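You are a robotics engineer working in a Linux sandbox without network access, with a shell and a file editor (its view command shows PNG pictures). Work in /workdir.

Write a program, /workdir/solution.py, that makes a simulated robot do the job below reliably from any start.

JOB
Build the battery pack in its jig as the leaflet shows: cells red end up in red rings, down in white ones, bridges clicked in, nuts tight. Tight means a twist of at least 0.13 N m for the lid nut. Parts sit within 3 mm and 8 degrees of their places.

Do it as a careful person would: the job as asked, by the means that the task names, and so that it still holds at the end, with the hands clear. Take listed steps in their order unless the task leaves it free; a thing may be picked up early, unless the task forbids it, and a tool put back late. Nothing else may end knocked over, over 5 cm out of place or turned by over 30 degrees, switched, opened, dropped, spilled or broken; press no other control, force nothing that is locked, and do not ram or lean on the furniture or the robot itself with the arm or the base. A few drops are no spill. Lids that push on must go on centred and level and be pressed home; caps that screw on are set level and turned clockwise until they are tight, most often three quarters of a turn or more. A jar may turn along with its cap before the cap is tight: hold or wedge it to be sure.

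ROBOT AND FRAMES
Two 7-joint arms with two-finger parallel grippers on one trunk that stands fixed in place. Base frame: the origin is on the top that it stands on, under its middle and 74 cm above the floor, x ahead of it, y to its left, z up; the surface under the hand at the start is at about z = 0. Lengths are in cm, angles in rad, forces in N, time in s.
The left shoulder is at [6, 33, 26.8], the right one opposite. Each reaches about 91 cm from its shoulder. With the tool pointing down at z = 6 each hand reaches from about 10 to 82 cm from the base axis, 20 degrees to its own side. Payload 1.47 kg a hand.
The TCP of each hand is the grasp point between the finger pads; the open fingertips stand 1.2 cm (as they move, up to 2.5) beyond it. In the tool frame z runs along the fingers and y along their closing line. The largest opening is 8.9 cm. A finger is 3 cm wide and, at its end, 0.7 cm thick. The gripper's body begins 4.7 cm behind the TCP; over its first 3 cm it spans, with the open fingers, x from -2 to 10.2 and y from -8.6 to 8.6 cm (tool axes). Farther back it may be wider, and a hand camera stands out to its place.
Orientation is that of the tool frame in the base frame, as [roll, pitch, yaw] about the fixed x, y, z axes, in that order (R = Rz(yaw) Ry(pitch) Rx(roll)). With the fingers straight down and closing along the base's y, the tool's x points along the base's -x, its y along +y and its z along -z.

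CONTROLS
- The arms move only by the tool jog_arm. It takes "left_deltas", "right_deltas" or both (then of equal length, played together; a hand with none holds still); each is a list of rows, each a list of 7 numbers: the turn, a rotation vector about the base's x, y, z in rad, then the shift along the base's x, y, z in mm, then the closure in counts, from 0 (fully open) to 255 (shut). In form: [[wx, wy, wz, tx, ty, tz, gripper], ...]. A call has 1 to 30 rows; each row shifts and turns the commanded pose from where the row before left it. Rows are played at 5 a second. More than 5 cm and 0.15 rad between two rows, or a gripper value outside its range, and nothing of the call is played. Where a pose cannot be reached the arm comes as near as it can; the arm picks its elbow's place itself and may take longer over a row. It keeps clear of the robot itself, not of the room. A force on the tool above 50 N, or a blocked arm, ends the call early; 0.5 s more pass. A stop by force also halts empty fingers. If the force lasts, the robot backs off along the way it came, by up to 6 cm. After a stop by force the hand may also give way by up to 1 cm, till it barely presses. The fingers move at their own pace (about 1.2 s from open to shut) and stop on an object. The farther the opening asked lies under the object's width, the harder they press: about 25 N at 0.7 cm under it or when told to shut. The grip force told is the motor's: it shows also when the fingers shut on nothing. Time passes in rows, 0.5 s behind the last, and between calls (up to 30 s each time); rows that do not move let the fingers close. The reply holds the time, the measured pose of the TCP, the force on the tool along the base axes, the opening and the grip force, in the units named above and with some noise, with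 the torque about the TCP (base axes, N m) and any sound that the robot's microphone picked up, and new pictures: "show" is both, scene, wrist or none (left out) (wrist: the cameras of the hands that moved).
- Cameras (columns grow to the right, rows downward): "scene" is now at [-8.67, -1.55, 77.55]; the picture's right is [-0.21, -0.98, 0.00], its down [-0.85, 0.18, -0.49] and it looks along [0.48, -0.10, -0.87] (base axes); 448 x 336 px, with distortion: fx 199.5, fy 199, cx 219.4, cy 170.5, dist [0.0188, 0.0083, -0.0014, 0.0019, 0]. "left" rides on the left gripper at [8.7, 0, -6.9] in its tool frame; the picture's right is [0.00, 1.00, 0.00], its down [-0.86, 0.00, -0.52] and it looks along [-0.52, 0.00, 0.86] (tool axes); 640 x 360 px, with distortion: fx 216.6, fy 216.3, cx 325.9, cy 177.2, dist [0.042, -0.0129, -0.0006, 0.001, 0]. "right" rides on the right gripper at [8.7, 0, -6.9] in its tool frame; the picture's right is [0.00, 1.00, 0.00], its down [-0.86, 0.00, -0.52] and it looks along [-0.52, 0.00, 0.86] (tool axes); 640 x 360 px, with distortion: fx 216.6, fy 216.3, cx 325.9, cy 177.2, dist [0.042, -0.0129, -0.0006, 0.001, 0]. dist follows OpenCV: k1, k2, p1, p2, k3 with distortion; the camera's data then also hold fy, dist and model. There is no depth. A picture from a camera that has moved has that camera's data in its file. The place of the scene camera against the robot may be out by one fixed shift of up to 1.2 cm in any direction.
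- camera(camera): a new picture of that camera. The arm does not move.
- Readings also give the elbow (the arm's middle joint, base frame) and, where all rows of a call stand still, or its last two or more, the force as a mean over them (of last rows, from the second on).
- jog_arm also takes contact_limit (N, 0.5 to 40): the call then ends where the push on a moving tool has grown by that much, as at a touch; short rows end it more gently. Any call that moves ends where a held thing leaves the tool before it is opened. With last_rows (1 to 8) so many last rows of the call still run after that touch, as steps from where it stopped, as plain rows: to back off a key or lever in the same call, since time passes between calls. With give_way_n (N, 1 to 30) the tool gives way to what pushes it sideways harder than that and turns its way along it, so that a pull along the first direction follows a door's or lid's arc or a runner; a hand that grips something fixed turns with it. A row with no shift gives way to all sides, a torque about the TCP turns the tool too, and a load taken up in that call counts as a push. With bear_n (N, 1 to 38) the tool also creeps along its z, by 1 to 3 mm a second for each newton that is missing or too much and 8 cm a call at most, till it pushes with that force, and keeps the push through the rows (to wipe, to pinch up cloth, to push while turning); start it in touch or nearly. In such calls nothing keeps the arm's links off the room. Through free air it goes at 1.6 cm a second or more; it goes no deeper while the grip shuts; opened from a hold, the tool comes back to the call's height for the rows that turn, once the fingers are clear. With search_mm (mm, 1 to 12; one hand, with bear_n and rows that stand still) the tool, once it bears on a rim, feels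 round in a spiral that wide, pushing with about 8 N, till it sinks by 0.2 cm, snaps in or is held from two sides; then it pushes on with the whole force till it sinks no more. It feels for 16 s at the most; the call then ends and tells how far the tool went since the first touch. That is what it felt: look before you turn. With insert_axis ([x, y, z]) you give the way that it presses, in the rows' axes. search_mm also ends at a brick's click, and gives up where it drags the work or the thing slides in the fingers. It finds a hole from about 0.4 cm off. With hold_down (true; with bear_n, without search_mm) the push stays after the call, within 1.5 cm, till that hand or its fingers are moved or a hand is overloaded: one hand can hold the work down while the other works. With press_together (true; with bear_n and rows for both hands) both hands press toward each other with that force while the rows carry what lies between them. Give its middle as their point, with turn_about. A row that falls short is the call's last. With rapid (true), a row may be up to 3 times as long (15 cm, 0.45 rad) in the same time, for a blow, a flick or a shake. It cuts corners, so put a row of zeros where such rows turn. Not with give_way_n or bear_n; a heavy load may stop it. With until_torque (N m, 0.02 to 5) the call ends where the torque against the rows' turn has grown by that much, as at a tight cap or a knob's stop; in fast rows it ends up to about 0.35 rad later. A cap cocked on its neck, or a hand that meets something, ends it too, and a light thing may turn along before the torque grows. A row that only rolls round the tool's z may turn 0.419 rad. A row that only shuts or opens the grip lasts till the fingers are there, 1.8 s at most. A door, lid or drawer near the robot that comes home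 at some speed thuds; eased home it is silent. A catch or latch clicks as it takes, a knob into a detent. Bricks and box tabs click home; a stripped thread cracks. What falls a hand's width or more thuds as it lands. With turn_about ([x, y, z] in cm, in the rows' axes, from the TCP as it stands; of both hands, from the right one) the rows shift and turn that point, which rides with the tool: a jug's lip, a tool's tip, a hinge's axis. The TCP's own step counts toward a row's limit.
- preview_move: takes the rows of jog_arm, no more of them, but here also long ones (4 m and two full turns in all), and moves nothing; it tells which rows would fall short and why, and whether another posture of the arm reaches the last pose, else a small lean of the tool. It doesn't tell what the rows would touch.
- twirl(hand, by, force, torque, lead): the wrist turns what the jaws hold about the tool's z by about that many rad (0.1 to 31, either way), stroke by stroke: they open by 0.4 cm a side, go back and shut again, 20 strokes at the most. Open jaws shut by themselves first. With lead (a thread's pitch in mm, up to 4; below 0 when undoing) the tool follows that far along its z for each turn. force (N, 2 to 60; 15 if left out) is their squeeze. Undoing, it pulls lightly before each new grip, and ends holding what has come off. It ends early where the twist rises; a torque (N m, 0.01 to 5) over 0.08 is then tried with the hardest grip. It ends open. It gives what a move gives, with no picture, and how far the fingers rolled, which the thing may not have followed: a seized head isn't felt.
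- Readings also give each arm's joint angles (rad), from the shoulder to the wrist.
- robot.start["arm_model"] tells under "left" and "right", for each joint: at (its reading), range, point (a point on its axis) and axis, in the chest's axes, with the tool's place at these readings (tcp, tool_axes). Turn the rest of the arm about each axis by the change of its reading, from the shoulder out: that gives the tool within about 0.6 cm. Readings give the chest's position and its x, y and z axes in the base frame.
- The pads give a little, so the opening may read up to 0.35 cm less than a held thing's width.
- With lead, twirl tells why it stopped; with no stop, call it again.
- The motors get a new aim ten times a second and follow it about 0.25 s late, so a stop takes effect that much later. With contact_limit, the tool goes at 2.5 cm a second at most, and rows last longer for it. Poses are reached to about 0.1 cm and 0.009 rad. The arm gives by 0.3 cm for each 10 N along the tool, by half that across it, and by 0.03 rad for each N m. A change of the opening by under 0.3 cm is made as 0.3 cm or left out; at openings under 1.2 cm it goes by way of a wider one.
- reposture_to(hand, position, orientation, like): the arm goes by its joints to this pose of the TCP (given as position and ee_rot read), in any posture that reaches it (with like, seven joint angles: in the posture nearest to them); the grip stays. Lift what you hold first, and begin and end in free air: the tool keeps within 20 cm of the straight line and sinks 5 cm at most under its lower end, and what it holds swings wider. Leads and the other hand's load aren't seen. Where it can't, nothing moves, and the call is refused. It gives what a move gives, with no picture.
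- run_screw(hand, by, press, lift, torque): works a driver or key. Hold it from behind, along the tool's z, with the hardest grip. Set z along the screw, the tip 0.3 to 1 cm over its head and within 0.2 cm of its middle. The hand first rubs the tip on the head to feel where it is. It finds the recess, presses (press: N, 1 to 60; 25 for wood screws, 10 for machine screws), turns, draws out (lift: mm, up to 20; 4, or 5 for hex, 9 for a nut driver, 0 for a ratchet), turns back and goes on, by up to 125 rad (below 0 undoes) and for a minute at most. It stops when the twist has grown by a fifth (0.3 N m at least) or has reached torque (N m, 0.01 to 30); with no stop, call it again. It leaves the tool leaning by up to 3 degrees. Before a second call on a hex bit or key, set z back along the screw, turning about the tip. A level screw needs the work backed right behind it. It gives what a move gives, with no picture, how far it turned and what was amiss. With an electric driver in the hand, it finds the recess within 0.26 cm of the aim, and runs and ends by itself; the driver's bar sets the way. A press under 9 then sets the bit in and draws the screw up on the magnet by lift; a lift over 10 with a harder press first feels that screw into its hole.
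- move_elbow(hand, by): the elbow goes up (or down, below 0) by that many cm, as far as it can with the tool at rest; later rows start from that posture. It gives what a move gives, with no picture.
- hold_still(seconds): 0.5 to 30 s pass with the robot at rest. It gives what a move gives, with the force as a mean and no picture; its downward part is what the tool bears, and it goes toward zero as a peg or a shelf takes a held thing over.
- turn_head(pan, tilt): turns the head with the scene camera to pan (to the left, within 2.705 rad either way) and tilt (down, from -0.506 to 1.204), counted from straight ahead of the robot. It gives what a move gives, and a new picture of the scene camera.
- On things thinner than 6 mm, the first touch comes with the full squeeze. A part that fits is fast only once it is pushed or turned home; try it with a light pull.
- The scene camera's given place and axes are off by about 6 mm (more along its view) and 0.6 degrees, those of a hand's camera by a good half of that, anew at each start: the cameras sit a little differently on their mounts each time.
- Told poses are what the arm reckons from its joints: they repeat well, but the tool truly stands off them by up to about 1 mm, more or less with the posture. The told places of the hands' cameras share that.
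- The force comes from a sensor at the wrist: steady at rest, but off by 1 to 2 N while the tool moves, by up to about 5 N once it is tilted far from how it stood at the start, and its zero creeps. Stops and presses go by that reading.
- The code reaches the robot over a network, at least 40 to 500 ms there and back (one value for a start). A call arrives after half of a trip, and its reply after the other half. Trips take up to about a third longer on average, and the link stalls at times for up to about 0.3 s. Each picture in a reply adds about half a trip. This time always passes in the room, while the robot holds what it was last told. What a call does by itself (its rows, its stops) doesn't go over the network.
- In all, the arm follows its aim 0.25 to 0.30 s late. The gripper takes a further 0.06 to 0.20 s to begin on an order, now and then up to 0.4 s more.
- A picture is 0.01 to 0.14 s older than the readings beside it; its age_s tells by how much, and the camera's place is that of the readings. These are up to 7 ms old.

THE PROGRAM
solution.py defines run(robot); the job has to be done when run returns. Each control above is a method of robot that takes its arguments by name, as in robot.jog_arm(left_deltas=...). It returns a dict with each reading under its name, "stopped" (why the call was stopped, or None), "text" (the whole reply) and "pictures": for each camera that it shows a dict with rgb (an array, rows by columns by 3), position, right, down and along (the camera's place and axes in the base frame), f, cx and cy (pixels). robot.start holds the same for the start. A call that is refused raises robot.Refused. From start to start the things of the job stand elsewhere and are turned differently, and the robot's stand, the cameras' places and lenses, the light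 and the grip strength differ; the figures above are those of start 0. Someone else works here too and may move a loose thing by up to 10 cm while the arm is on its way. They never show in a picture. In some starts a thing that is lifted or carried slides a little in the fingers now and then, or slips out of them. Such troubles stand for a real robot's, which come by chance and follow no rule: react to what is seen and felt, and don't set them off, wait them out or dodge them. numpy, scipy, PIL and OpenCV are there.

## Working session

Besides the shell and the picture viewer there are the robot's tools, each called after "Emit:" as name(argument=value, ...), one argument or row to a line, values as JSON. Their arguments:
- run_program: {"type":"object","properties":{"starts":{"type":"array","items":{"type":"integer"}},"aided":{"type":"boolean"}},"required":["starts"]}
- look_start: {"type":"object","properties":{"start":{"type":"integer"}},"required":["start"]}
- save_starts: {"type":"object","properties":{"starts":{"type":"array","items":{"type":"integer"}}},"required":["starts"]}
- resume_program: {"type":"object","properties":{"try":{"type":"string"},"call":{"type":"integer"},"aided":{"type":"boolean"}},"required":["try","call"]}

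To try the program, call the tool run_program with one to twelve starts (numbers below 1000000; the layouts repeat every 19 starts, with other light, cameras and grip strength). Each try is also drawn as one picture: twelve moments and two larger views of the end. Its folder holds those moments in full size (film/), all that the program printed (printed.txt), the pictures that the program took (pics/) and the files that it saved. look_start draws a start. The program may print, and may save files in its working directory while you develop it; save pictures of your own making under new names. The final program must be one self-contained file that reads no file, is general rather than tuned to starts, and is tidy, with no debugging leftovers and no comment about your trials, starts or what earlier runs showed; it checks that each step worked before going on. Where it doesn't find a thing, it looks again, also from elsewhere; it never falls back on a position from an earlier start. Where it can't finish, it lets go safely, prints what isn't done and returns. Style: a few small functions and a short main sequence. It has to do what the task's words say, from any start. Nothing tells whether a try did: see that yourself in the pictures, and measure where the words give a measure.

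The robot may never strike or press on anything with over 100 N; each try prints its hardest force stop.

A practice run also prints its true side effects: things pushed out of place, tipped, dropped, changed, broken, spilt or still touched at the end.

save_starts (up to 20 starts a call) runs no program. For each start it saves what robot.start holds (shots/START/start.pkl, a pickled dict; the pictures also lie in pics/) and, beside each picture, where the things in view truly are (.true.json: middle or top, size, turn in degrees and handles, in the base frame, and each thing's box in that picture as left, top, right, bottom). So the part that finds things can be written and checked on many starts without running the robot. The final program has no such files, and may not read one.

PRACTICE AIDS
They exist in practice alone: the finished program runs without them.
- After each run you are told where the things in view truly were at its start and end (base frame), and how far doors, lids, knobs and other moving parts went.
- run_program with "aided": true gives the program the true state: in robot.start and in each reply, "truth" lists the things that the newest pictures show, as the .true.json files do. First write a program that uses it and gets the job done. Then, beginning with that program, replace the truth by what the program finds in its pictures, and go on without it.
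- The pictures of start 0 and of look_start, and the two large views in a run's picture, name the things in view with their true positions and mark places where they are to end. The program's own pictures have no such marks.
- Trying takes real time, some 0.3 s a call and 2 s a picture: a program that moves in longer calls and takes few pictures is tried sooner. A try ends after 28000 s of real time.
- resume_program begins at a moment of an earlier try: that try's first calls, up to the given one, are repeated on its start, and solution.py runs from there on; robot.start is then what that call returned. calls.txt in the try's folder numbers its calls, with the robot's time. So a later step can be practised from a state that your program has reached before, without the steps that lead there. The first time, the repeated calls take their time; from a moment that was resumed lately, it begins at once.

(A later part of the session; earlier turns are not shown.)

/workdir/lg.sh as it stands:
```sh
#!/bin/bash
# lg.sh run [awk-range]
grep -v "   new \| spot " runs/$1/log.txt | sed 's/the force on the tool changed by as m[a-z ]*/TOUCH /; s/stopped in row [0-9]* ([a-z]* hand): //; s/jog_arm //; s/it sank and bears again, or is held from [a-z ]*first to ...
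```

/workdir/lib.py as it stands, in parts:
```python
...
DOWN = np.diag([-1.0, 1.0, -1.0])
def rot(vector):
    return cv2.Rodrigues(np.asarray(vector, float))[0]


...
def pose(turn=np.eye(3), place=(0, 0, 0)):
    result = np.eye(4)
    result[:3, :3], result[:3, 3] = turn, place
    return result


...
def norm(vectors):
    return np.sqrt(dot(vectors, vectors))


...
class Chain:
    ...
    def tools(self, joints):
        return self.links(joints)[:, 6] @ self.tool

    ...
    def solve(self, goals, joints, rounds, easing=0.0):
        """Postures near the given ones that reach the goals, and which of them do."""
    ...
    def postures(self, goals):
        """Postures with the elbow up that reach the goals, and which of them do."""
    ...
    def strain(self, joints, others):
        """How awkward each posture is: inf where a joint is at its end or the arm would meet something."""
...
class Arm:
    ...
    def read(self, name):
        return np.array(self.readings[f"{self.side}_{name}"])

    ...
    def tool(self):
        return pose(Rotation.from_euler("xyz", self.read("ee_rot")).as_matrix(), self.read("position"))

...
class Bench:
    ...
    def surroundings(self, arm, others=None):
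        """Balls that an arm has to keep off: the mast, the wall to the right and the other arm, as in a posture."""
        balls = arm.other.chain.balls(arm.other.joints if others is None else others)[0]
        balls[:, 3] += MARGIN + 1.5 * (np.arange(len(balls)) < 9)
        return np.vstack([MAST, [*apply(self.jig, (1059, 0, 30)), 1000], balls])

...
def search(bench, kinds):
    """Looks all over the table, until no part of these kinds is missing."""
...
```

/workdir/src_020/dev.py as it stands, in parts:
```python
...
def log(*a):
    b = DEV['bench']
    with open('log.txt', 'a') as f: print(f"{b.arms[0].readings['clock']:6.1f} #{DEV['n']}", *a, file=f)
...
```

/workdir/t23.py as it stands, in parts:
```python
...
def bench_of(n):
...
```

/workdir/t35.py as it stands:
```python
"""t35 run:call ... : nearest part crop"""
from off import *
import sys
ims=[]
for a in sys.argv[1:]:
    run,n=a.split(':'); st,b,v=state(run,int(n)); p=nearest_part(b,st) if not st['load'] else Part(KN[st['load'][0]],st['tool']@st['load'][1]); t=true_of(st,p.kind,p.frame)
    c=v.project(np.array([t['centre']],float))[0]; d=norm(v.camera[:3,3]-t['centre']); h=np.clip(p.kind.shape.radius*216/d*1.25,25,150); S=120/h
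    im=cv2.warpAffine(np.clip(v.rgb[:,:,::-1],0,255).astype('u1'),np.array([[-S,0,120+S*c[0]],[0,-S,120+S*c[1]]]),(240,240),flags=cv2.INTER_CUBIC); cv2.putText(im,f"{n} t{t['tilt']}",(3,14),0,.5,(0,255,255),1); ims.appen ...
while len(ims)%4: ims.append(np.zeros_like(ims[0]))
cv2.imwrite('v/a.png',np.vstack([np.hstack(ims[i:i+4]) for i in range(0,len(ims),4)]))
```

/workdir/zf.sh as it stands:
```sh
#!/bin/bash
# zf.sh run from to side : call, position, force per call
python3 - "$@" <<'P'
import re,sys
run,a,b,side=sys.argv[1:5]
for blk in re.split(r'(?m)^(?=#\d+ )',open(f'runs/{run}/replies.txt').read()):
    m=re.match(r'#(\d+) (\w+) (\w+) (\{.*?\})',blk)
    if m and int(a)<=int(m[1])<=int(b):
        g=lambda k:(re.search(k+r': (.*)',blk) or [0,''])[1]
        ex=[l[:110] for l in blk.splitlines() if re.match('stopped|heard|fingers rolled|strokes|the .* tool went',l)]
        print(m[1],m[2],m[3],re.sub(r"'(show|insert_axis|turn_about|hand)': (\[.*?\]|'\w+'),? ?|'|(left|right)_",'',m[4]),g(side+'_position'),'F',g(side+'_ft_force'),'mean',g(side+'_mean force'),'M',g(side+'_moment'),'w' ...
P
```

```bash
cd /workdir && for r in 020_start97 020_start1007 019_start1021; do echo == $r; ./lg.sh $r | grep -B9 -A9 "did not click" | grep -v "plan \|recover\|regain\|refresh\|grip" | head -46; done; ./zf.sh 020_start98 150 155 left
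```

```text
== 020_start97
 386.5 #125 SEATED True 0.82 1.0 upper holder [28.62 -9.52 7.95] t0 y-90.0 err [ 0.12 -0.02 -0.05] t0 y-90.0
 409.2 #132 inspect [ 0.03 -0. -0.01] [ 0. -0.19 -0.01] [0.66, 0.47, 0.24, 0.23] bridge [28.63 -6.88 14.19] t1 y-179.9 err [ 0.03 -0.08 -0.31] t1 y90.0
 414.0 #134 line_up pack [28.63 -9.54] -89.78 0.58 resid [-0.04 -0.04]
 416.8 #135 right {'cl': 6.3} TOUCH [28.22 -6.84 10.96] F [-0.1 -0.2 1.1] w 1.41
 416.8 #135 lower -0.09
 416.8 #135 lead_in True -0.09 [-0.1 -0.2 1.1]
 425.6 #139 attempt TROUBLE a bridge did not click in
 442.0 #143 right reposture_to {} None [23.08 -6.91 21.44] F [ 0.1 0.2 -0.7] w 8.88
 444.0 #144 SEATED True 0.94 0.99 bridge [28.62 -6.94 8.4 ] t0 y0.2 err [ 0.02 -0.14 -0.1 ] t0 y90.0
 444.0 #144 press_in
 453.5 #147 right {'cl': 4} TOUCH [28.64 -6.81 11.67] F [-0.3 -0.3 0.6] w 0.0
 455.6 #148 right {'bear_n': 28} None heard: snap [28.66 -6.7 11.52] F [-8.5 -8.8 27.7] w 0.0
 460.2 #150 press_in True
== 020_start1007
 362.1 #124 SEATED True 0.77 0.99 upper holder [33.54 -4.36 7.95] t0 y-90.3 err [ 0.04 0.14 -0.05] t0 y90.0
 380.5 #130 inspect [-0.01 -0.11 0. ] [-0.01 -0.69 -0.1 ] [0.63, 0.25, 0.12, 0.17] bridge [33.6 -1.64 14.16] t1 y-180.0 err [-0.2 0.16 -0.54] t1 y-90.0
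 384.8 #132 line_up pack [33.48 -4.27] -90.51 0.56 resid [-0.03 -0.05]
 387.3 #133 left {'cl': 6.3} TOUCH [33.47 -1.83 10.91] F [ 0.4 -0.6 1.5] w 1.4
 387.3 #133 lower 0.01
 387.3 #133 lead_in True 0.01 [ 0.4 -0.6 1.5]
 395.4 #137 attempt TROUBLE a bridge did not click in
 411.7 #142 left reposture_to {} None [33.48 10.62 21.18] F [ 0.7 -0.6 0.2] w 8.88
 428.1 #146 SEATED True 0.95 1.0 bridge [33.5 -1.67 8.4 ] t0 y-0.5 err [-0. 0.23 -0.1 ] t0 y-90.0
 428.1 #146 press_in
 438.9 #151 left {'cl': 4} TOUCH [33.46 -1.78 11.64] F [ 0.3 -0.3 0.5] w 0.0
 440.8 #152 left {'bear_n': 28} None heard: snap [33.54 -1.86 11.48] F [-7.6 9. 27.8] w 0.0
 445.1 #154 press_in True
== 019_start1021
 601.5 #189 left {'cl': 4} TOUCH [41.06 10.65 3.52] F [0.3 0.6 0.9] w 1.4
 627.3 #199 inspect [-0. 0.11 0.53] [0.01 0.07 0.13] [0.59, 0.62, 0.4, 0.24] bridge [33.52 -4.31 13.69] t0 y0.1 err [ 0.12 0.09 -0.81] t176 y90.0
 634.9 #203 line_up pack [33.53 -4.46] -89.92 0.69 resid [-0.04 0.02]
 637.8 #204 left {'cl': 6.3} TOUCH [33.51 -4.58 11.41] F [0.5 0.8 0.7] w 1.4
 637.8 #204 lower -0.04
 637.8 #204 lead_in True -0.04 [0.5 0.8 0.7]
 646.4 #208 attempt TROUBLE a bridge did not click in
 677.1 #216 SEATED False 0.55 0.33 bridge [33.53 -4.46 8.4 ] t0 y0.1 err [-0.07 0.34 -0.4 ] t180 y90.0
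 677.1 #216 search
 685.7 #218 left reposture_to {} None [14.7 15.53 22.47] F [ 0.4 0. -0.2] w 8.88
 696.2 #221 left reposture_to {} None [41.26 21.56 22.48] F [ 0.4 0.4 -0.3] w 8.88
 749.5 #229 plan_handover right cost 7.9 g5.1 w4.96 lean 0,90 yaw 91,-0 from [33.68 -4.54 8.8 ]
--
 948.0 #283 set_down
 978.9 #293 inspect [-0.01 0.11 0.58] [ 0.01 -0.17 0.15] [0.57, 0.61, 0.59, 0.31] bridge [33.52 -4.34 13.62] t0 y0.3 err [ 0.02 0.06 -0.68] t178 y-90.0
 986.5 #297 line_up pack [33.54 -4.49] -89.89 0.7 resid [-0.01 0.03]
 989.6 #298 left {'cl': 6.3} TOUCH [33.51 -4.58 11.32] F [0. 1. 0.8] w 1.4
 989.6 #298 lower -0.18
 989.6 #298 lead_in True -0.18 [0. 1. 0.8]
 998.1 #302 attempt TROUBLE a bridge did not click in
1027.2 #309 SEATED False 0.51 0.33 bridge [33.54 -4.49 8.4 ] t0 y0.1 err [-0.16 0.31 -0.4 ] t180 y-90.0
1027.2 #309 search
1059.5 #319 inspect [-0.02 -0.04 0.47] [-0.02 0.06 0.05] [0.5, 0.5, 0.27, 0.33] bridge [33.54 -4.49 13.66] t0 y0.1 err [ 0.14 -0.19 -0.34] t180 y-90.0
1065.8 #322 line_up pack [33.6 -4.62] -90.11 0.64 resid [0.04 0.01]
1068.5 #323 right {'cl': 6.3} TOUCH [33.53 -4.6 11.1 ] F [-0.2 0.1 0.7] w 5.01
1068.5 #323 lower 0.07
1068.5 #323 lead_in True 0.07 [-0.2 0.1 0.7]
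1077.4 #327 attempt TROUBLE a bridge did not click in
1114.6 #336 SEATED False 0.55 0.28 bridge [33.6 -4.62 8.4 ] t0 y-0.1 err [-0. -0.32 -0.4 ] t180 y-90.0
1114.6 #336 search
1164.8 #344 plan_handover right cost 7.9 g5.1 w4.96 lean 0,90 yaw 91,0 from [33.62 -4.47 8.8 ]
150 left jog_arm {deltas: 2, } [28.55, -4.45, 12.73] F [0.0, 0.1, -0.5] mean  M [-0.03, -0.01, -0.01] w 1.41
151 left jog_arm {deltas: 11, contact_limit: 6.3} [28.57, -4.55, 11.69] F [-0.1, 0.2, 0.4] mean  M [-0.02, 0.0, -0.01] w 1.41 stopped in row 9 (left hand): the force on the tool changed by as much as was asked; the commanded pose now li
152 left jog_arm {deltas: 6, bear_n: 22, } [28.71, -4.77, 11.63] F [-2.5, 4.4, 22.0] mean [-2.26, 4.02, 18.32] M [0.1, 0.16, -0.05] w 1.41
153 left jog_arm {deltas: 6, bear_n: 28, } [28.73, -4.8, 11.62] F [-4.0, 6.7, 26.5] mean [-4.0, 6.97, 27.14] M [0.14, 0.09, -0.07] w 1.41
154 left jog_arm {deltas: 2, } [28.73, -4.79, 11.62] F [0.0, 0.3, -0.2] mean [-0.14, 0.24, -0.09] M [-0.07, -0.01, -0.01] w 1.92
155 left jog_arm {deltas: 6, } [28.43, -4.42, 16.69] F [0.0, 0.1, -0.4] mean  M [-0.03, 0.0, -0.01] w 1.92
```

```bash
cd /workdir && ./lg.sh 020_start97 | grep -B3 "#132 inspect"; ./lg.sh 020_start1007 | grep -B3 "#130 inspect"; ./zf.sh 020_start97 127 138 right; echo; grep -h "inspect \[" runs/0{15,18,19,20}_start*/log.txt | grep bridge | sed 's/.*inspect \[ *\([^]]*\)\].*err \[ *\([^]]*\)\] t\([0-9]*\).*/\1 | \2 | \3/' | awk '{print $3, $7, $9}' | sort -k2 -n | awk '$1!=0 || $2>0.12 || $2<-0.12' | tr '\n' ';'; grep -h "inspect \[" runs/0{15,18,19,20}_start*/log.txt | grep -c bridge
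```

```text
 386.5 #125 plan right cost 5.0 g2.1 w1.4 lean 15,15 yaw -14,0 from [ 24.43 -36.9 1.5 ]
 394.0 #126 refresh True [0.27 0.04] [0.51, 0.45, 0.44, 0.57] bridge [ 24.41 -36.96 1.24] t1 y167.7 err [ 0.01 0.04 -0.26] t0 y77.0
 403.1 #130 grip 1.41
 409.2 #132 inspect [ 0.03 -0. -0.01] [ 0. -0.19 -0.01] [0.66, 0.47, 0.24, 0.23] bridge [28.63 -6.88 14.19] t1 y-179.9 err [ 0.03 -0.08 -0.31] t1 y90.0
 362.1 #124 plan left cost 3.2 g0.0 w1.4 lean 0,0 yaw 18,-0 from [ 24.04 -32.97 1.5 ]
 366.7 #125 refresh True [0.46 0.1 ] [0.63, 0.64, 0.4, 0.88] bridge [ 23.88 -33.03 1.08] t5 y17.2 err [-0.12 -0.03 -0.42] t0 y-73.0
 374.5 #128 grip 1.4
 380.5 #130 inspect [-0.01 -0.11 0. ] [-0.01 -0.69 -0.1 ] [0.63, 0.25, 0.12, 0.17] bridge [33.6 -1.64 14.16] t1 y-180.0 err [-0.2 0.16 -0.54] t1 y-90.0
127 right jog_arm {deltas: 2, } [24.62, -37.07, 9.81] F [-0.4, -0.1, 0.1] mean  M [0.0, -0.06, 0.01] w 2.59
128 right jog_arm {deltas: 2, } [24.53, -37.07, 9.82] F [-0.3, -0.2, 0.0] mean  M [0.03, -0.06, 0.01] w 2.59
129 right jog_arm {deltas: 14, contact_limit: 6} [24.09, -36.86, 3.88] F [0.0, -0.2, -0.3] mean  M [0.03, 0.0, 0.02] w 2.59
130 right jog_arm {deltas: 2, } [24.11, -36.86, 3.89] F [-0.2, -0.3, 0.1] mean [0.0, -0.23, 0.03] M [0.04, -0.04, 0.01] w 1.41
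131 right jog_arm {deltas: 4, } [24.11, -36.85, 5.95] F [0.2, -0.1, 0.0] mean  M [0.0, 0.01, 0.01] w 1.41
132 right jog_arm {deltas: 17, } [28.27, -6.84, 16.84] F [0.0, -0.2, -0.4] mean [-0.11, 0.09, -0.34] M [0.01, 0.0, 0.01] w 1.41
133 right jog_arm {deltas: 2, } [28.28, -6.86, 16.82] F [0.0, -0.4, 0.0] mean  M [0.05, -0.01, 0.01] w 1.41
134 right jog_arm {deltas: 3, contact_limit: 10} [28.19, -6.91, 12.33] F [0.0, -0.1, -0.1] mean  M [0.02, -0.01, 0.01] w 1.41
135 right jog_arm {deltas: 10, contact_limit: 6.3} [28.22, -6.84, 10.96] F [-0.1, -0.2, 1.1] mean  M [0.0, 0.0, 0.03] w 1.41 stopped in row 9 (right hand): the force on the tool changed by as much as was asked; the commanded pose now l
136 right jog_arm {deltas: 6, bear_n: 22, } [28.26, -6.8, 10.91] F [-6.0, -4.8, 21.7] mean [-5.77, -4.19, 19.69] M [0.0, 0.05, -0.07] w 1.41
137 right jog_arm {deltas: 6, bear_n: 28, } [28.29, -6.78, 10.89] F [-8.8, -6.7, 29.8] mean [-8.18, -6.36, 28.05] M [-0.11, 0.1, -0.11] w 1.41
138 right jog_arm {deltas: 2, } [28.25, -6.84, 10.95] F [-0.5, -2.8, 1.0] mean [-0.52, -2.04, 1.14] M [0.05, -0.03, 0.01] w 1.96

0.53 -0.81 176;0.58 -0.68 178;0. -0.54 1;0.18 -0.47 46;0.57 -0.46 71;-0. -0.43 135;0.01 -0.36 135;0.47 -0.34 180;-0.01 -0.31 1;-0.04 -0.24 116;0.47 -0.23 1;-0. -0.22 0;-0.03 -0.13 60;-0.04 -0.13 45;0.02 -0.12 86;-0.03 -0.09 89;-0.01 -0.06 45;-0.02 -0.05 90;-0.02 -0.04 66;0.01 -0.03 4;0.15 -0.02 44;-0.02 -0.01 45;0.01 -0.01 1;0.08 0.01 90;0.01 0.02 0;-0.03 0.03 45;0.02 0.03 45;-0.07 0.04 91;-0.09 0.09 90;0.01 0.18 1;185
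```

```bash
cd /workdir && OMP_NUM_THREADS=1 python3 t35.py 020_start97:132 020_start1007:130 020_start98:147 020_start98:123 019_start1021:199 019_start1021:293 020_start112:106 020_start112:122
```

```text
(no output)
```

View /workdir/v/a.png

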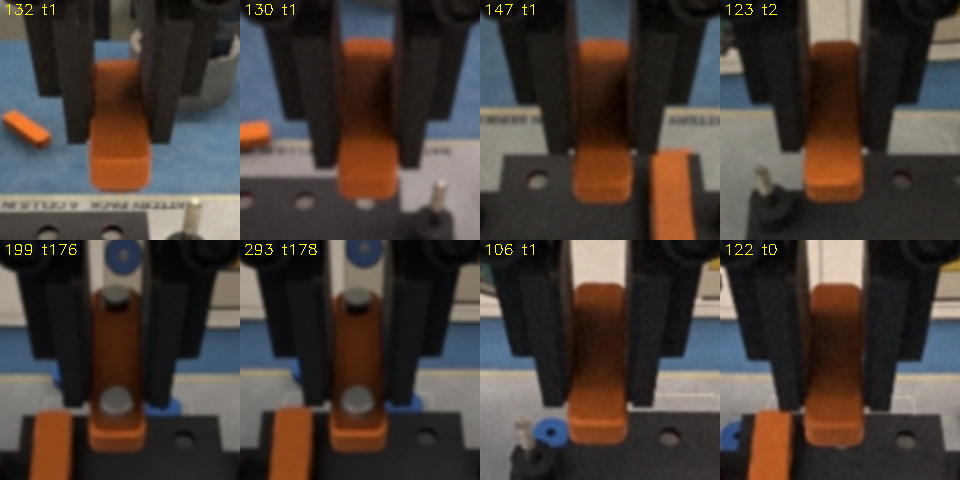

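```bash
cd /workdir && ./lg.sh 020_start1011 | grep -v "lead_in\|lower \|line_up\|inspect\|grip \|plan None" | awk '/CHAOS/{f=1} f' | cut -c1-150 | grep -v "TOUCH\|SEATED True\|reposture" | tail -n +1 | head -95
```

```text
 124.5 #33 CHAOS drop cell [27.77 18.11 16.72]
 126.2 #34 left {} None heard: thud [27.79 11.97 20.23] F [ 0. -0.3 0.1] w 2.51
 127.8 #35 travel TROUBLE the held thing left the tool
 127.8 #35 attempt TROUBLE the held thing left the tool
 127.8 #35 recover
 131.1 #37 regain
 160.6 #45 SEATED False 0.36 0.03 cell [26.76 5.56 4.45] t180 y-89.9 err [ 0.06 -2.44 -0.05] t0 y-120.0
 160.6 #45 search
 160.6 #45 plan left cost 0.7 g0.0 w1.8 lean 9,0 yaw 105,90 from [28.1 18.41 4.14]
 170.9 #46 refresh TROUBLE the cell is not where it was
 170.9 #46 attempt TROUBLE the cell is not where it was
 170.9 #46 recover
 174.5 #47 regain
 205.8 #53 SEATED False 0.37 0.03 cell [26.76 5.56 4.45] t180 y-89.9 err [ 0.06 -2.44 -0.05] t0 y-120.0
 205.8 #53 search
 205.8 #53 plan left cost 0.8 g0.0 w1.8 lean 9,0 yaw 105,90 from [28.12 18.31 4.21]
 215.7 #54 refresh TROUBLE the cell is not where it was
 215.7 #54 attempt TROUBLE the cell is not where it was
 215.7 #54 recover
 219.0 #55 regain
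 250.5 #61 SEATED False 0.37 0.03 cell [26.76 5.56 4.45] t180 y-89.9 err [ 0.06 -2.44 -0.05] t0 y-120.0
 250.5 #61 search
 306.9 #71 plan left cost 1.2 g0.0 w1.8 lean 8,0 yaw 105,90 from [27.99 18.68 4.05]
 318.1 #74 refresh TROUBLE the cell is not where it was
 318.1 #74 attempt TROUBLE the cell is not where it was
 318.1 #74 recover
 321.1 #75 regain
 352.6 #81 SEATED False 0.36 0.03 cell [26.76 5.56 4.45] t180 y-89.9 err [ 0.06 -2.44 -0.05] t0 y-120.0
 352.6 #81 search
 422.4 #95 plan left cost 0.7 g0.0 w1.8 lean 9,0 yaw 120,90 from [28.23 18.04 4. ]
 428.3 #96 refresh True [0.07 0.03] [0.61, 0.33, 0.23, 0.83] cell [28.23 18.12 4. ] t171 y-89.9 err [ 0.13 -0.08 -0.1 ] t171 y-101.0
 455.1 #108 plan left cost 2.3 g0.3 w1.8 lean 15,15 yaw 0,90 from [22.24 22.58 4.05]
 460.8 #109 refresh True [0.05 0.01] [0.17, 0.19, 0.21, 0.21] cell [22.29 22.59 4.05] t0 y-89.0 err [-0.01 0.09 -0.05] t0 y-90.0
 492.0 #124 plan left cost 1.3 g0.3 w1.8 lean 15,15 yaw 31,0 from [27.74 27.04 4.05]
 497.2 #125 refresh True [0.14 0.04] [0.17, 0.21, 0.29, 0.66] cell [27.63 27.12 4.05] t180 y-87.3 err [-0.17 0.12 -0.05] t180 y-90.0
 524.0 #136 plan left cost 3.1 g0.3 w1.8 lean 15,15 yaw -2,90 from [21.73 30.57 4.05]
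 528.8 #137 refresh True [0.08 0.04] [0.29, 0.28, 0.29, 0.28] cell [21.8 30.61 4.05] t0 y-4.1 err [ 0. 0.11 -0.05] t0 y-81.0
 557.9 #149 plan left cost 2.5 g0.3 w1.8 lean 15,15 yaw 0,90 from [22.22 18.13 4.05]
 562.7 #150 refresh True [0.02 0.05] [0.26, 0.23, 0.39, 0.79] cell [22.21 18.11 4.05] t180 y-92.4 err [-0.09 0.11 -0.05] t180 y-90.0
 592.1 #162 plan left cost 1.6 g0.0 w6.05 lean 0,0 yaw 90,90 from [35.66 23.52 2.05]
 595.4 #163 refresh True [0.08 0. ] [0.57, 0.78, 0.86, 0.86] upper holder [35.67 23.6 2.05] t0 y90.0 err [-0.03 0.1 -0.05] t0 y-90.0
 603.5 #167 CHAOS drop upper holder [35.66 23.61 7.6 ]
 606.8 #169 travel TROUBLE the held thing left the tool
 606.8 #169 attempt TROUBLE the held thing left the tool
 606.8 #169 recover
 610.1 #171 regain
 642.1 #178 SEATED False 0.2 0.57 upper holder [28.48 5.64 7.95] t0 y-90.1 err [ -6.62 -18.16 5.85] t0 y-90.0
 642.1 #178 search
 642.1 #178 plan right cost 2.5 g0.0 w6.05 lean 0,0 yaw 90,90 from [35.14 23.93 2.05]
 657.5 #180 refresh True [0.09 0. ] [0.43, 0.41, 0.86, 0.86] upper holder [35.13 23.84 2.05] t0 y89.9 err [ 0.03 0.04 -0.05] t0 y-90.0
 685.3 #193 plan right cost 4.0 g2.0 w4.96 lean 0,0 yaw 177,90 from [19.55 2.9 1.5 ]
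 691.1 #194 refresh True [0.09 0. ] [0.65, 0.82, 0.89, 0.89] bridge [19.51 2.83 1.5 ] t0 y87.4 err [-0.09 -0.07 0. ] t0 y178.0
 711.8 #203 right {'bear_n': 22} None heard: snap [28.54 8.26 10.62] F [-5.5 -9. 22. ] w 4.99
 716.0 #205 plan left cost 6.6 g2.3 w1.4 lean 20,30 yaw 28,-30 from [ 15.77 -19.39 1.18]
 733.5 #208 refresh True [0.06 0.11] [0.61, 0.58, 0.5, 0.82] bridge [ 15.7 -19.28 1.19] t22 y33.6 err [ 0. 0.02 -0.01] t14 y122.0
 742.7 #212 set_down
 754.5 #216 plan left cost 1.3 g0.0 w1.4 lean 0,0 yaw -30,0 from [22.5 -6.45 1.5 ]
 757.9 #217 refresh True [0.08 0.01] [0.5, 0.82, 0.84, 0.83] bridge [22.45 -6.38 1.5 ] t0 y149.7 err [0.05 0.02 0. ] t0 y59.0
 764.6 #220 left {} the held thing left the tool; the comman [22.45 -6.36 6. ] F [-0.3 -0.3 -0.2] w 0.0
 764.6 #220 attempt TROUBLE the held thing left the tool; the commanded pose is now the measured one
 764.6 #220 recover
 768.4 #222 regain
 799.8 #230 SEATED False 0.06 0.02 bridge [28.53 5.53 8.4 ] t0 y0.2 err [ 0.03 -2.67 0. ] t0 y91.0
 799.8 #230 search
 799.8 #230 plan left cost 1.4 g0.0 w1.4 lean 0,0 yaw -30,0 from [22.52 -6.25 1.5 ]
 808.6 #231 refresh True [0.01 0.01] [0.52, 0.65, 0.85, 0.84] bridge [22.52 -6.25 1.5 ] t0 y149.7 err [0.02 0.15 0. ] t0 y60.0
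 827.8 #240 left {'bear_n': 22} None heard: snap [28.42 5.48 10.91] F [-5.7 6.9 22.8] w 1.4
 831.9 #242 plan left cost 5.9 g2.3 w4.96 lean 13,15 yaw -146,-60 from [15.86 -4.04 1.19]
 841.4 #243 refresh False [0.61 0.81] [0.74, 0.56, 0.74, 0.91] bridge [15.88 -3.97 1.11] t35 y122.8 err [-0.12 0.03 -0.09] t41 y-137.0
 841.4 #243 plan left cost 6.0 g2.3 w1.4 lean 33,15 yaw -49,-0 from [15.88 -3.97 1.11]
 853.0 #245 refresh True [0.11 0.06] [0.61, 0.74, 0.76, 0.75] bridge [15.92 -4. 1.16] t38 y122.5 err [-0.08 -0. -0.04] t41 y-137.0
 864.0 #249 set_down
 865.9 #250 CHAOS drop bridge [15.86 -4. 15.31]
 867.3 #251 left {} None heard: thud [15.48 -4.73 17.24] F [ 0.2 -0.3 0. ] w 2.08
 868.9 #252 travel TROUBLE the held thing left the tool
 868.9 #252 set_down TROUBLE the held thing left the tool
 868.9 #252 attempt TROUBLE the held thing left the tool
 868.9 #252 recover
 872.2 #254 regain
 904.2 #261 SEATED False 0.06 0.02 bridge [28.5 3.07 8.4 ] t0 y0.2 err [-0. -2.43 0. ] t0 y90.0
 904.2 #261 search
 904.2 #261 plan left cost 5.4 g3.8 w4.96 lean 0,0 yaw -10,30 from [15.02 -6.85 0.7 ]
 916.5 #262 refresh False [1.07 1.03] [0.6, 0.6, 0.61, 0.41] bridge [14.82 -6.85 1.08] t59 y81.1 err [-0.38 0.05 0.38] t47 y170.0
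 916.5 #262 plan_handover None
 916.5 #262 plan left cost 9.2 g4.8 w4.96 lean 11,11 yaw -9,51 from [14.82 -6.85 1.08]
 925.1 #263 refresh False [0.31 0.59] [0.64, 0.5, 0.52, 0.56] bridge [14.65 -6.8 0.7 ] t90 y80.8 err [-0.55 0.1 0. ] t47 y170.0
 925.1 #263 plan_handover left cost 8.4 g5.1 w4.96 lean 15,38 yaw 171,113 from [14.65 -6.8 0.7 ]
 936.3 #265 refresh False [1.24 1.57] [0.65, 0.51, 0.46, 0.75] bridge [14.95 -6.9 0.7 ] t0 y80.4 err [-0.25 0. 0. ] t47 y170.0
 936.3 #265 plan left cost 6.0 g3.8 w4.96 lean 0,0 yaw -10,30 from [14.95 -6.9 0.7 ]
 947.3 #267 refresh False [1.21 1.57] [0.62, 0.56, 0.44, 0.54] bridge [14.67 -6.85 0.7 ] t90 y79.8 err [-0.53 0.05 0. ] t47 y170.0
 947.3 #267 plan_handover left cost 8.5 g5.1 w4.96 lean 15,38 yaw 170,113 from [14.67 -6.85 0.7 ]
 960.0 #269 refresh False [1.22 1.57] [0.49, 0.49, 0.4, 0.71] bridge [14.97 -6.85 0.7 ] t0 y80.1 err [-0.23 0.05 0. ] t47 y170.0
 960.0 #269 plan left cost 5.9 g3.8 w4.96 lean 0,0 yaw -10,30 from [14.97 -6.85 0.7 ]
 970.9 #271 refresh False [1.2 1.57] [0.62, 0.52, 0.51, 0.52] bridge [14.7 -6.78 0.7 ] t90 y79.8 err [-0.5 0.12 0. ] t47 y170.0
 970.9 #271 plan_handover left cost 8.5 g5.1 w4.96 lean 15,38 yaw 170,113 from [14.7 -6.78 0.7 ]
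```

```bash
cd /workdir && cat t37.py t45.py t46.py; OMP_NUM_THREADS=1 python3 t35.py 020_start1011:46 020_start1011:74 020_start1011:96 020_start1011:262 020_start1011:263 020_start1011:265 020_start104:235 020_start104:237
```

```text
"""index of close looks: run, call, kind, true tilt -> looks.pkl"""
from off import *
import glob,re,os
out=[]
for d in sorted(glob.glob('runs/01[589]_*')+glob.glob('runs/0[2-9]*')):
    if not os.path.exists(d+'/log.txt'): continue
    for l in open(d+'/log.txt'):
        m=re.search(r'#(\d+) refresh \w+ .*?\] \[.*?\] ([a-z ]+) \[(.*?)\] t(\d+) y\S+ err \[(.*?)\] t(\d+)',l)
        if m and os.path.exists(f'{d}/v{m[1]}.pkl'):
            p=np.array(m[3].split(),float)-np.array(m[5].split(),float); out.append((d[5:],int(m[1]),m[2],int(m[4]),int(m[6]),p))
pickle.dump(out,open('looks.pkl','wb'))
c=collections.Counter((o[2],round(o[4]/15)*15) for o in out); print(sorted(c.items()))
print([(o[0],o[1],o[3],o[4]) for o in out if o[2]=='bridge' and o[4]>30])
"""t45 part/parts [kind..]: relocate() on all recorded close looks"""
from off import *
import sys,glob,re,time
k,K=map(int,sys.argv[1].split('/')); kinds=sys.argv[2:]
L=[o for o in pickle.load(open('looks.pkl','rb')) if not kinds or o[2] in kinds]
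odd=[o for o in L if 5<o[4]<175 or o[2]!='cell' and o[4]>5]; L=(odd+[o for o in L if not any(o is q for q in odd)][::5])[k::K]
E=collections.defaultdict(list)
for run,n,kn,tf,tt,p in L:
    st,b,v=state(run,n); kind=KN[kn]
    if not b.loose(kind): continue
    part=min(b.loose(kind),key=lambda q:norm(q.middle-p)); b.parts.remove(part)
    have=sorted(m for m in (int(re.search(r'v(\d+)\.',f)[1]) for f in glob.glob(f'runs/{run}/v*.pkl')) if 5<m<n)[-15:]
    for m in have:
        s2,_,v2=state(run,m)
        if any(norm(np.array(t['centre'])-p)<.25 for t in s2['truth'] if t['name']==NAMES[kind]): part.views.append(v2)
    part.views.append(v)
    for w in part.views: w.scene=b.bodies()
    t0=time.time(); m,f=relocate(b,part); t=np.degrees(angle(f[:3,2],Z)); d=norm(apply(f,kind.shape.middle)-p); E[kn].append((m,abs(t-tt),d,time.time()-t0))
    if m<.45 or abs(t-tt)>8 or d>.35: print(f'{run}:{n}',kn,'true',tt,'old',round(np.degrees(angle(part.frame[:3,2],Z))),'was',tf,f'now t{t:.0f} m{m:.2f} d{d:.2f} views',len(part.views))
for kn,e in E.items(): print(kn,len(e),'median',np.median(e,0),'90%',np.percentile(e,90,axis=0))
from off import *
import sys,glob,re,time,lib
L=[o for o in pickle.load(open('looks.pkl','rb')) if 10<o[4]<60 and o[2] in('bridge','nut')]
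_fit=lib.fit; last=[]
def fit2(shape,views,frame,spread,*a,**k):
    r=_fit(shape,views,frame,spread,*a,**k)
    if spread==(0.2, 0.2, 0, 0, 0, 0.03): last[:]=[frame,r[0]]
    return r
lib.fit=fit2
for run,n,kn,tf,tt,p in L:
    st,b,v=state(run,n); kind=KN[kn]
    part=min(b.loose(kind),key=lambda q:norm(q.middle-p)); b.parts.remove(part)
    have=sorted(m for m in (int(re.search(r'v(\d+)\.',f)[1]) for f in glob.glob(f'runs/{run}/v*.pkl')) if 5<m<n)[-15:]
    for m in have:
        s2,_,v2=state(run,m)
        if any(norm(np.array(t['centre'])-p)<.25 for t in s2['truth'] if t['name']==NAMES[kind]): part.views.append(v2)
    part.views.append(v); last[:]=[]
    for w in part.views: w.scene=b.bodies()
    m,f=relocate(b,part); t=np.degrees(angle(f[:3,2],Z))
    print(f'{run}:{n}',kn,tt,f't{t:.0f}',*[(apply(g,kind.shape.middle)-p).round(2) for g in last or [f]],'cams',[np.round(w.camera[:3,3]-p).astype(int) for w in best_views(part.views,kind.shape,f)])
```

View /workdir/v/a.png

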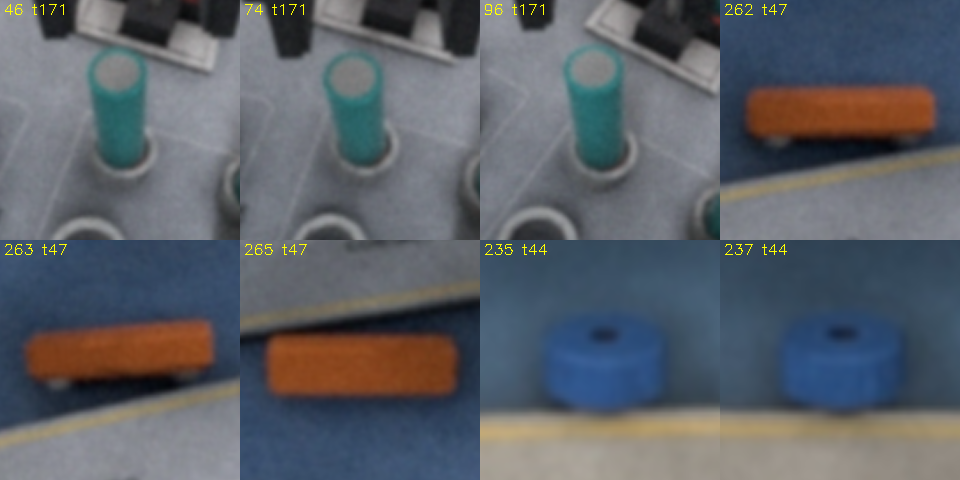

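```bash
cd /workdir && for r in 020_start97 020_start1017 020_start1007 020_start104; do echo == $r; ./lg.sh $r | grep -B5 -m2 "travel TROUBLE \(repos\|a pose\)" | grep "plan \|plan_h\|TROUBLE\|set_down\|hand_over\|regain\|search" | grep -v None; done; grep -h "TROUBLE" runs/020*/log.txt | grep "travel\|hand_over" | sed 's/.*#[0-9]* //; s/row [0-9]*//' | cut -c1-70 | sort | uniq -c; grep -h "reposture_to" runs/020*/log.txt | wc -l; grep -n "^#14[5-9] \|^#15[0-4] " runs/020_start104/replies.txt | cut -c1-150;  grep -A14 "^#147 " runs/020_start104/replies.txt | grep "right_\(pos\|ee\|joint\|elbow\)"
```

```text
== 020_start97
 575.4 #190 plan left cost 3.6 g0.3 w1.4 lean 15,15 yaw -87,90 from [ 29.52 -38.28 1.9 ]
 594.2 #197 travel TROUBLE reposture_to was refused: it found no way there; nothing moved
== 020_start1017
1169.2 #337 plan left cost 1.5 g0.0 w5.6 lean 0,0 yaw -75,-90 from [ 37.75 -23.57 1.5 ]
1186.7 #345 travel TROUBLE reposture_to was refused: it found no way there; nothing moved
1186.7 #345 line_up TROUBLE reposture_to was refused: it found no way there; nothing moved
1186.7 #345 attempt TROUBLE reposture_to was refused: it found no way there; nothing moved
1189.2 #346 set_down
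1190.4 #348 travel TROUBLE reposture_to was refused: it found no way there; nothing moved
== 020_start1007
 604.7 #211 plan left cost 1.1 g0.0 w1.4 lean 7,0 yaw -104,90 from [ 32.34 -31.13 2.28]
 604.7 #211 travel TROUBLE a pose is out of reach
 604.7 #211 attempt TROUBLE a pose is out of reach
 606.4 #212 plan left cost 1.6 g0.0 w1.4 lean 7,0 yaw 76,-90 from [ 32.34 -31.13 2.28]
 606.4 #212 travel TROUBLE a pose is out of reach
== 020_start104
 215.6 #76 plan right cost 4.3 g0.3 w1.8 lean 15,15 yaw -120,90 from [ 7.39 18.19 3.25]
 226.0 #79 travel TROUBLE reposture_to was refused: it found no way there; nothing moved
 226.0 #79 attempt TROUBLE reposture_to was refused: it found no way there; nothing moved
 227.2 #80 plan right cost 4.5 g0.3 w1.8 lean 15,15 yaw -75,-90 from [ 7.39 18.19 3.25]
 230.8 #82 travel TROUBLE reposture_to was refused: it found no way there; nothing moved
      1 hand_over TROUBLE stopped in  (left hand): the held thing left the too
      1 hand_over TROUBLE stopped in  (right hand): the held thing left the to
      1 hand_over TROUBLE the fingers missed the nut
      2 travel TROUBLE a pose is out of reach
     10 travel TROUBLE reposture_to was refused: it found no way there; nothin
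      1 travel TROUBLE stopped in  (left hand): the held thing left the tool; 
      4 travel TROUBLE stopped in  (right hand): the held thing left the tool;
      2 travel TROUBLE the arm fell short of a pose
     19 travel TROUBLE the held thing left the tool
177
3080:#145 right jog_arm {'right_deltas': 2, 'show': 'none'} clock: 403.0
3103:#146 right jog_arm {'right_deltas': 4, 'show': 'none'} clock: 404.4
3124:#147 right jog_arm {'right_deltas': 6, 'show': 'none'} clock: 406.4
3145:#149 right hold_still {'seconds': 1.5} clock: 408.5
3167:#150 right jog_arm {'right_deltas': 2, 'show': 'none'} clock: 409.7
3188:#152 right hold_still {'seconds': 1.5} clock: 411.8
3210:#153 right jog_arm {'right_deltas': 30, 'show': 'none'} clock: 418.7
3231:#154 right jog_arm {'right_deltas': 18, 'show': 'none', 'contact_limit': 4} clock: 422.6
right_position: [1.22, -20.14, 21.65]
right_ee_rot: [-3.142, 0.525, 1.871]
```

```bash
cd /workdir && cat > rp.py <<'EOF'
"""readings before a call: rp(run, n) -> dict"""
import re,numpy as np
def readings(run,n):
    txt=open(f'/workdir/runs/{run}/replies.txt').read(); out={}
    for m in re.finditer(r'^#(\d+) (.*?)(?=^#\d+ |\Z)',txt,re.S|re.M):
        if int(m[1])>n: break
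        for l in m[2].splitlines():
            k,_,v=l.partition(': ')
            if k.startswith(('left_','right_')):
                try: out[k]=eval(v)
                except Exception: pass
    return out
EOF
python3 - <<'EOF'
from rp import *
import glob
for d in sorted(glob.glob('runs/0[12][09]_*')):
    try: L=open(d+'/log.txt').read().splitlines()
    except Exception: continue
    for l in L:
        m=re.search(r'#(\d+) travel TROUBLE (reposture|a pose|the arm fell)',l)
        if m:
            r=readings(d[5:],int(m[1])); print(d[5:],m[1],m[2],*[f"{s[0]} {np.round(r[s+'_position']).astype(int)} {np.round(r[s+'_joint angles'],1)}" for s in('left','right') if abs(r[s+'_position'][2]-40)>1])
EOF
```

```text
019_start1008 127 the arm fell l [ 11 -14  16] [ 0.9  0.1  0.6  2.1 -0.1  0.9  0.9]
019_start1008 130 reposture l [ 11 -14  20] [ 0.8  0.1  0.6  2.1 -0.   1.   0.9]
019_start1008 154 the arm fell l [ 11 -14  16] [ 0.3  0.2  1.2  2.1 -0.3  1.   2.6]
019_start1008 157 reposture l [ 11 -14  16] [ 0.3  0.2  1.2  2.1 -0.3  1.   2.6]
019_start1008 160 reposture l [ 11 -14  16] [ 0.3  0.2  1.2  2.1 -0.3  1.   2.6]
019_start1008 163 the arm fell l [ 11 -14  16] [ 0.3  0.2  1.2  2.1 -0.3  1.   2.6]
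019_start1008 166 reposture l [ 11 -14  16] [ 0.3  0.2  1.2  2.1 -0.3  1.   2.6]
019_start1008 169 reposture l [ 11 -14  16] [ 0.3  0.2  1.2  2.1 -0.3  1.   2.6]
019_start1008 172 the arm fell l [ 11 -14  16] [ 0.3  0.2  1.2  2.1 -0.3  1.   2.6]
019_start1008 175 reposture l [ 11 -14  16] [ 0.3  0.2  1.2  2.1 -0.3  1.   2.6]
019_start1008 178 reposture l [ 11 -14  16] [ 0.3  0.2  1.2  2.1 -0.3  1.   2.6]
019_start1008 181 the arm fell l [ 11 -14  16] [ 0.3  0.2  1.2  2.1 -0.3  1.   2.6]
019_start1008 184 reposture l [ 11 -14  16] [ 0.3  0.2  1.2  2.1 -0.3  1.   2.6]
019_start1018 125 reposture r [42 23 21] [-1.8 -0.8  2.5  1.   0.5  1.4 -0.6]
019_start1020 271 reposture l [ 33 -22  22] [ 0.5  0.7  1.   1.5 -0.9  1.3  1.7]
019_start99 300 the arm fell r [24 27 26] [ 0.6  0.8  1.2  1.2 -0.8  1.6 -0.6]
020_start1007 211 a pose l [33 -7 16] [ 0.6  0.1  0.4  2.1 -0.1  0.9 -0.5]
020_start1007 212 a pose l [33 -7 18] [ 0.6  0.1  0.4  2.1 -0.1  1.  -0.5]
020_start1015 42 the arm fell r [33 27 21] [ 1.   1.1  0.2  0.4  0.1  1.8 -2. ]
020_start1017 345 reposture l [ 38 -24  21] [-1.7 -0.7  2.5  1.1  0.4  1.4 -0.5]
020_start1017 348 reposture l [ 38 -24  21] [-1.7 -0.7  2.5  1.1  0.4  1.4 -0.5]
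020_start1017 351 reposture l [ 38 -24  21] [-1.7 -0.7  2.5  1.1  0.4  1.4 -0.5]
020_start1017 354 reposture l [ 38 -24  21] [-1.7 -0.7  2.5  1.1  0.4  1.4 -0.5]
020_start1017 362 reposture l [ 38 -23  23] [-1.7 -0.7  2.5  1.1  0.4  1.4 -0.5]
020_start104 79 reposture
020_start104 82 reposture r [ 43 -42  42] [-0.2 -0.3 -0.   1.8  0.   1.6  1. ]
020_start104 148 reposture r [  1 -20  22] [ 1.2 -0.9  0.6  2.7  0.3  1.8 -0.4]
020_start104 151 reposture r [  1 -20  22] [ 1.2 -0.9  0.6  2.6  0.3  1.8 -0.4]
020_start112 168 the arm fell l [ 30 -35  22] [ 1.5  1.1 -0.6  0.4  0.2  1.5 -1.9]
020_start97 197 reposture l [ 29 -36  22] [ 0.8  1.   1.1  0.9 -0.9  1.3  0. ]
```

```bash
cd /workdir && cat > t48.py <<'EOF'
"""postures(): convergence and flips"""
from t23 import *
b=bench_of(0); rng=np.random.default_rng(0); arm=b.arms[0]; C=arm.chain
print(C.lows,C.highs)
G=np.array([pose(rot(Z*rng.uniform(-3.2,3.2))@DOWN@rot(Y*rng.choice([0,0,.26,-.26,.5,-.5,.8,-.8])),(rng.uniform(0,50),rng.uniform(-42,35),rng.uniform(3,24))) for _ in range(4000)])
def P(self,goals,mode,rounds=16):
    wrists = goals[:, :3, 3] - 25 * goals[:, :3, 2] - self.points[0]
    joints = np.tile([0, -0.1, 0, 2.2, 0, 1.0, 0], (len(goals), 1))
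    joints[:, 0] = np.arctan2(wrists[:, 1], wrists[:, 0]) * self.axes[0, 2]
    if mode: joints[:,1:6:2]+=np.outer(np.clip(norm(wrists)-40,-20,30),[.033,-.04,.008])
    left = self.tools(joints)[:, :3, :3].swapaxes(1, 2) @ goals[:, :3, :3]
    turn = np.arctan2(left[:, 1, 0] - left[:, 0, 1], left[:, 0, 0] + left[:, 1, 1])
    joints[:, 6] = turn * np.sign(self.axes[6] @ self.tool[:3, 2])
    joints, reached = self.solve(goals, joints, rounds, easing=0.7)
    joints[:, 6] = (joints[:, 6] + np.pi) % (2 * np.pi) - np.pi
    return joints, reached
o=b.surroundings(arm,arm.other.rest); res=[]
for mode,r in((0,16),(1,16),(1,10)):
    J,ok=P(C,G,mode,r); s=np.where(ok,C.strain(J,o),np.inf); res.append((J,ok,s))
    print(mode,r,'reached',ok.mean(),'finite',np.isfinite(s).mean(),'flipped',(ok&(abs(J[:,2])>1.57)).mean(),'q3>.5',(ok&(abs(J[:,2])>.5)).mean(),'mean',np.mean(s[np.isfinite(s)&np.isfinite(res[0][2])]))
J,ok,s=res[0]; d=norm(G[:,:3,3]-25*G[:,:3,2]-C.points[0]); good=ok&(abs(J[:,2])<.3)&(G[:,2,2]<-.99)
for a in range(15,80,8):
    m=good&(abs(d-a)<2); 
    if m.any(): print(a,J[m][:,1:6:2].mean(0))
bad=res[1][1]&~res[0][1]; print('gained',np.sort(d[bad])[::max(1,bad.sum()//10)]); bad=~res[1][1]; print('unreached',np.sort(d[bad])[::max(1,bad.sum()//20)])
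EOF
OMP_NUM_THREADS=1 python3 t48.py
```

```text
[-3.05 -2.02 -3.05 -0.05 -3.05 -1.66 -3.05] [3.05 2.06 3.05 3.16 3.05 3.11 3.05]
0 16 reached 0.862 finite 0.56 flipped 0.00125 q3>.5 0.0075 mean 0.538180714334466
1 16 reached 0.86325 finite 0.5595 flipped 0.002 q3>.5 0.0115 mean 0.541347431664857
1 10 reached 0.86125 finite 0.56075 flipped 0.002 q3>.5 0.0145 mean 0.5417644252459503
15 [-1.59  3.29  1.44]
23 [-0.92  3.04  1.03]
31 [-0.48  2.79  0.84]
39 [-0.16  2.53  0.78]
47 [0.03 2.23 0.88]
55 [0.3  1.9  0.94]
63 [0.61 1.49 1.05]
71 [0.97 0.82 1.35]
gained [ 4.17  5.28  5.34  6.15  7.36 72.49 72.68]
unreached [ 3.02  9.62 71.94 73.07 73.51 74.22 74.88 75.46 76.12 77.   77.6  78.4  78.99 80.02 81.02 81.97 83.5  84.91 86.99 90.27 96.82]
```

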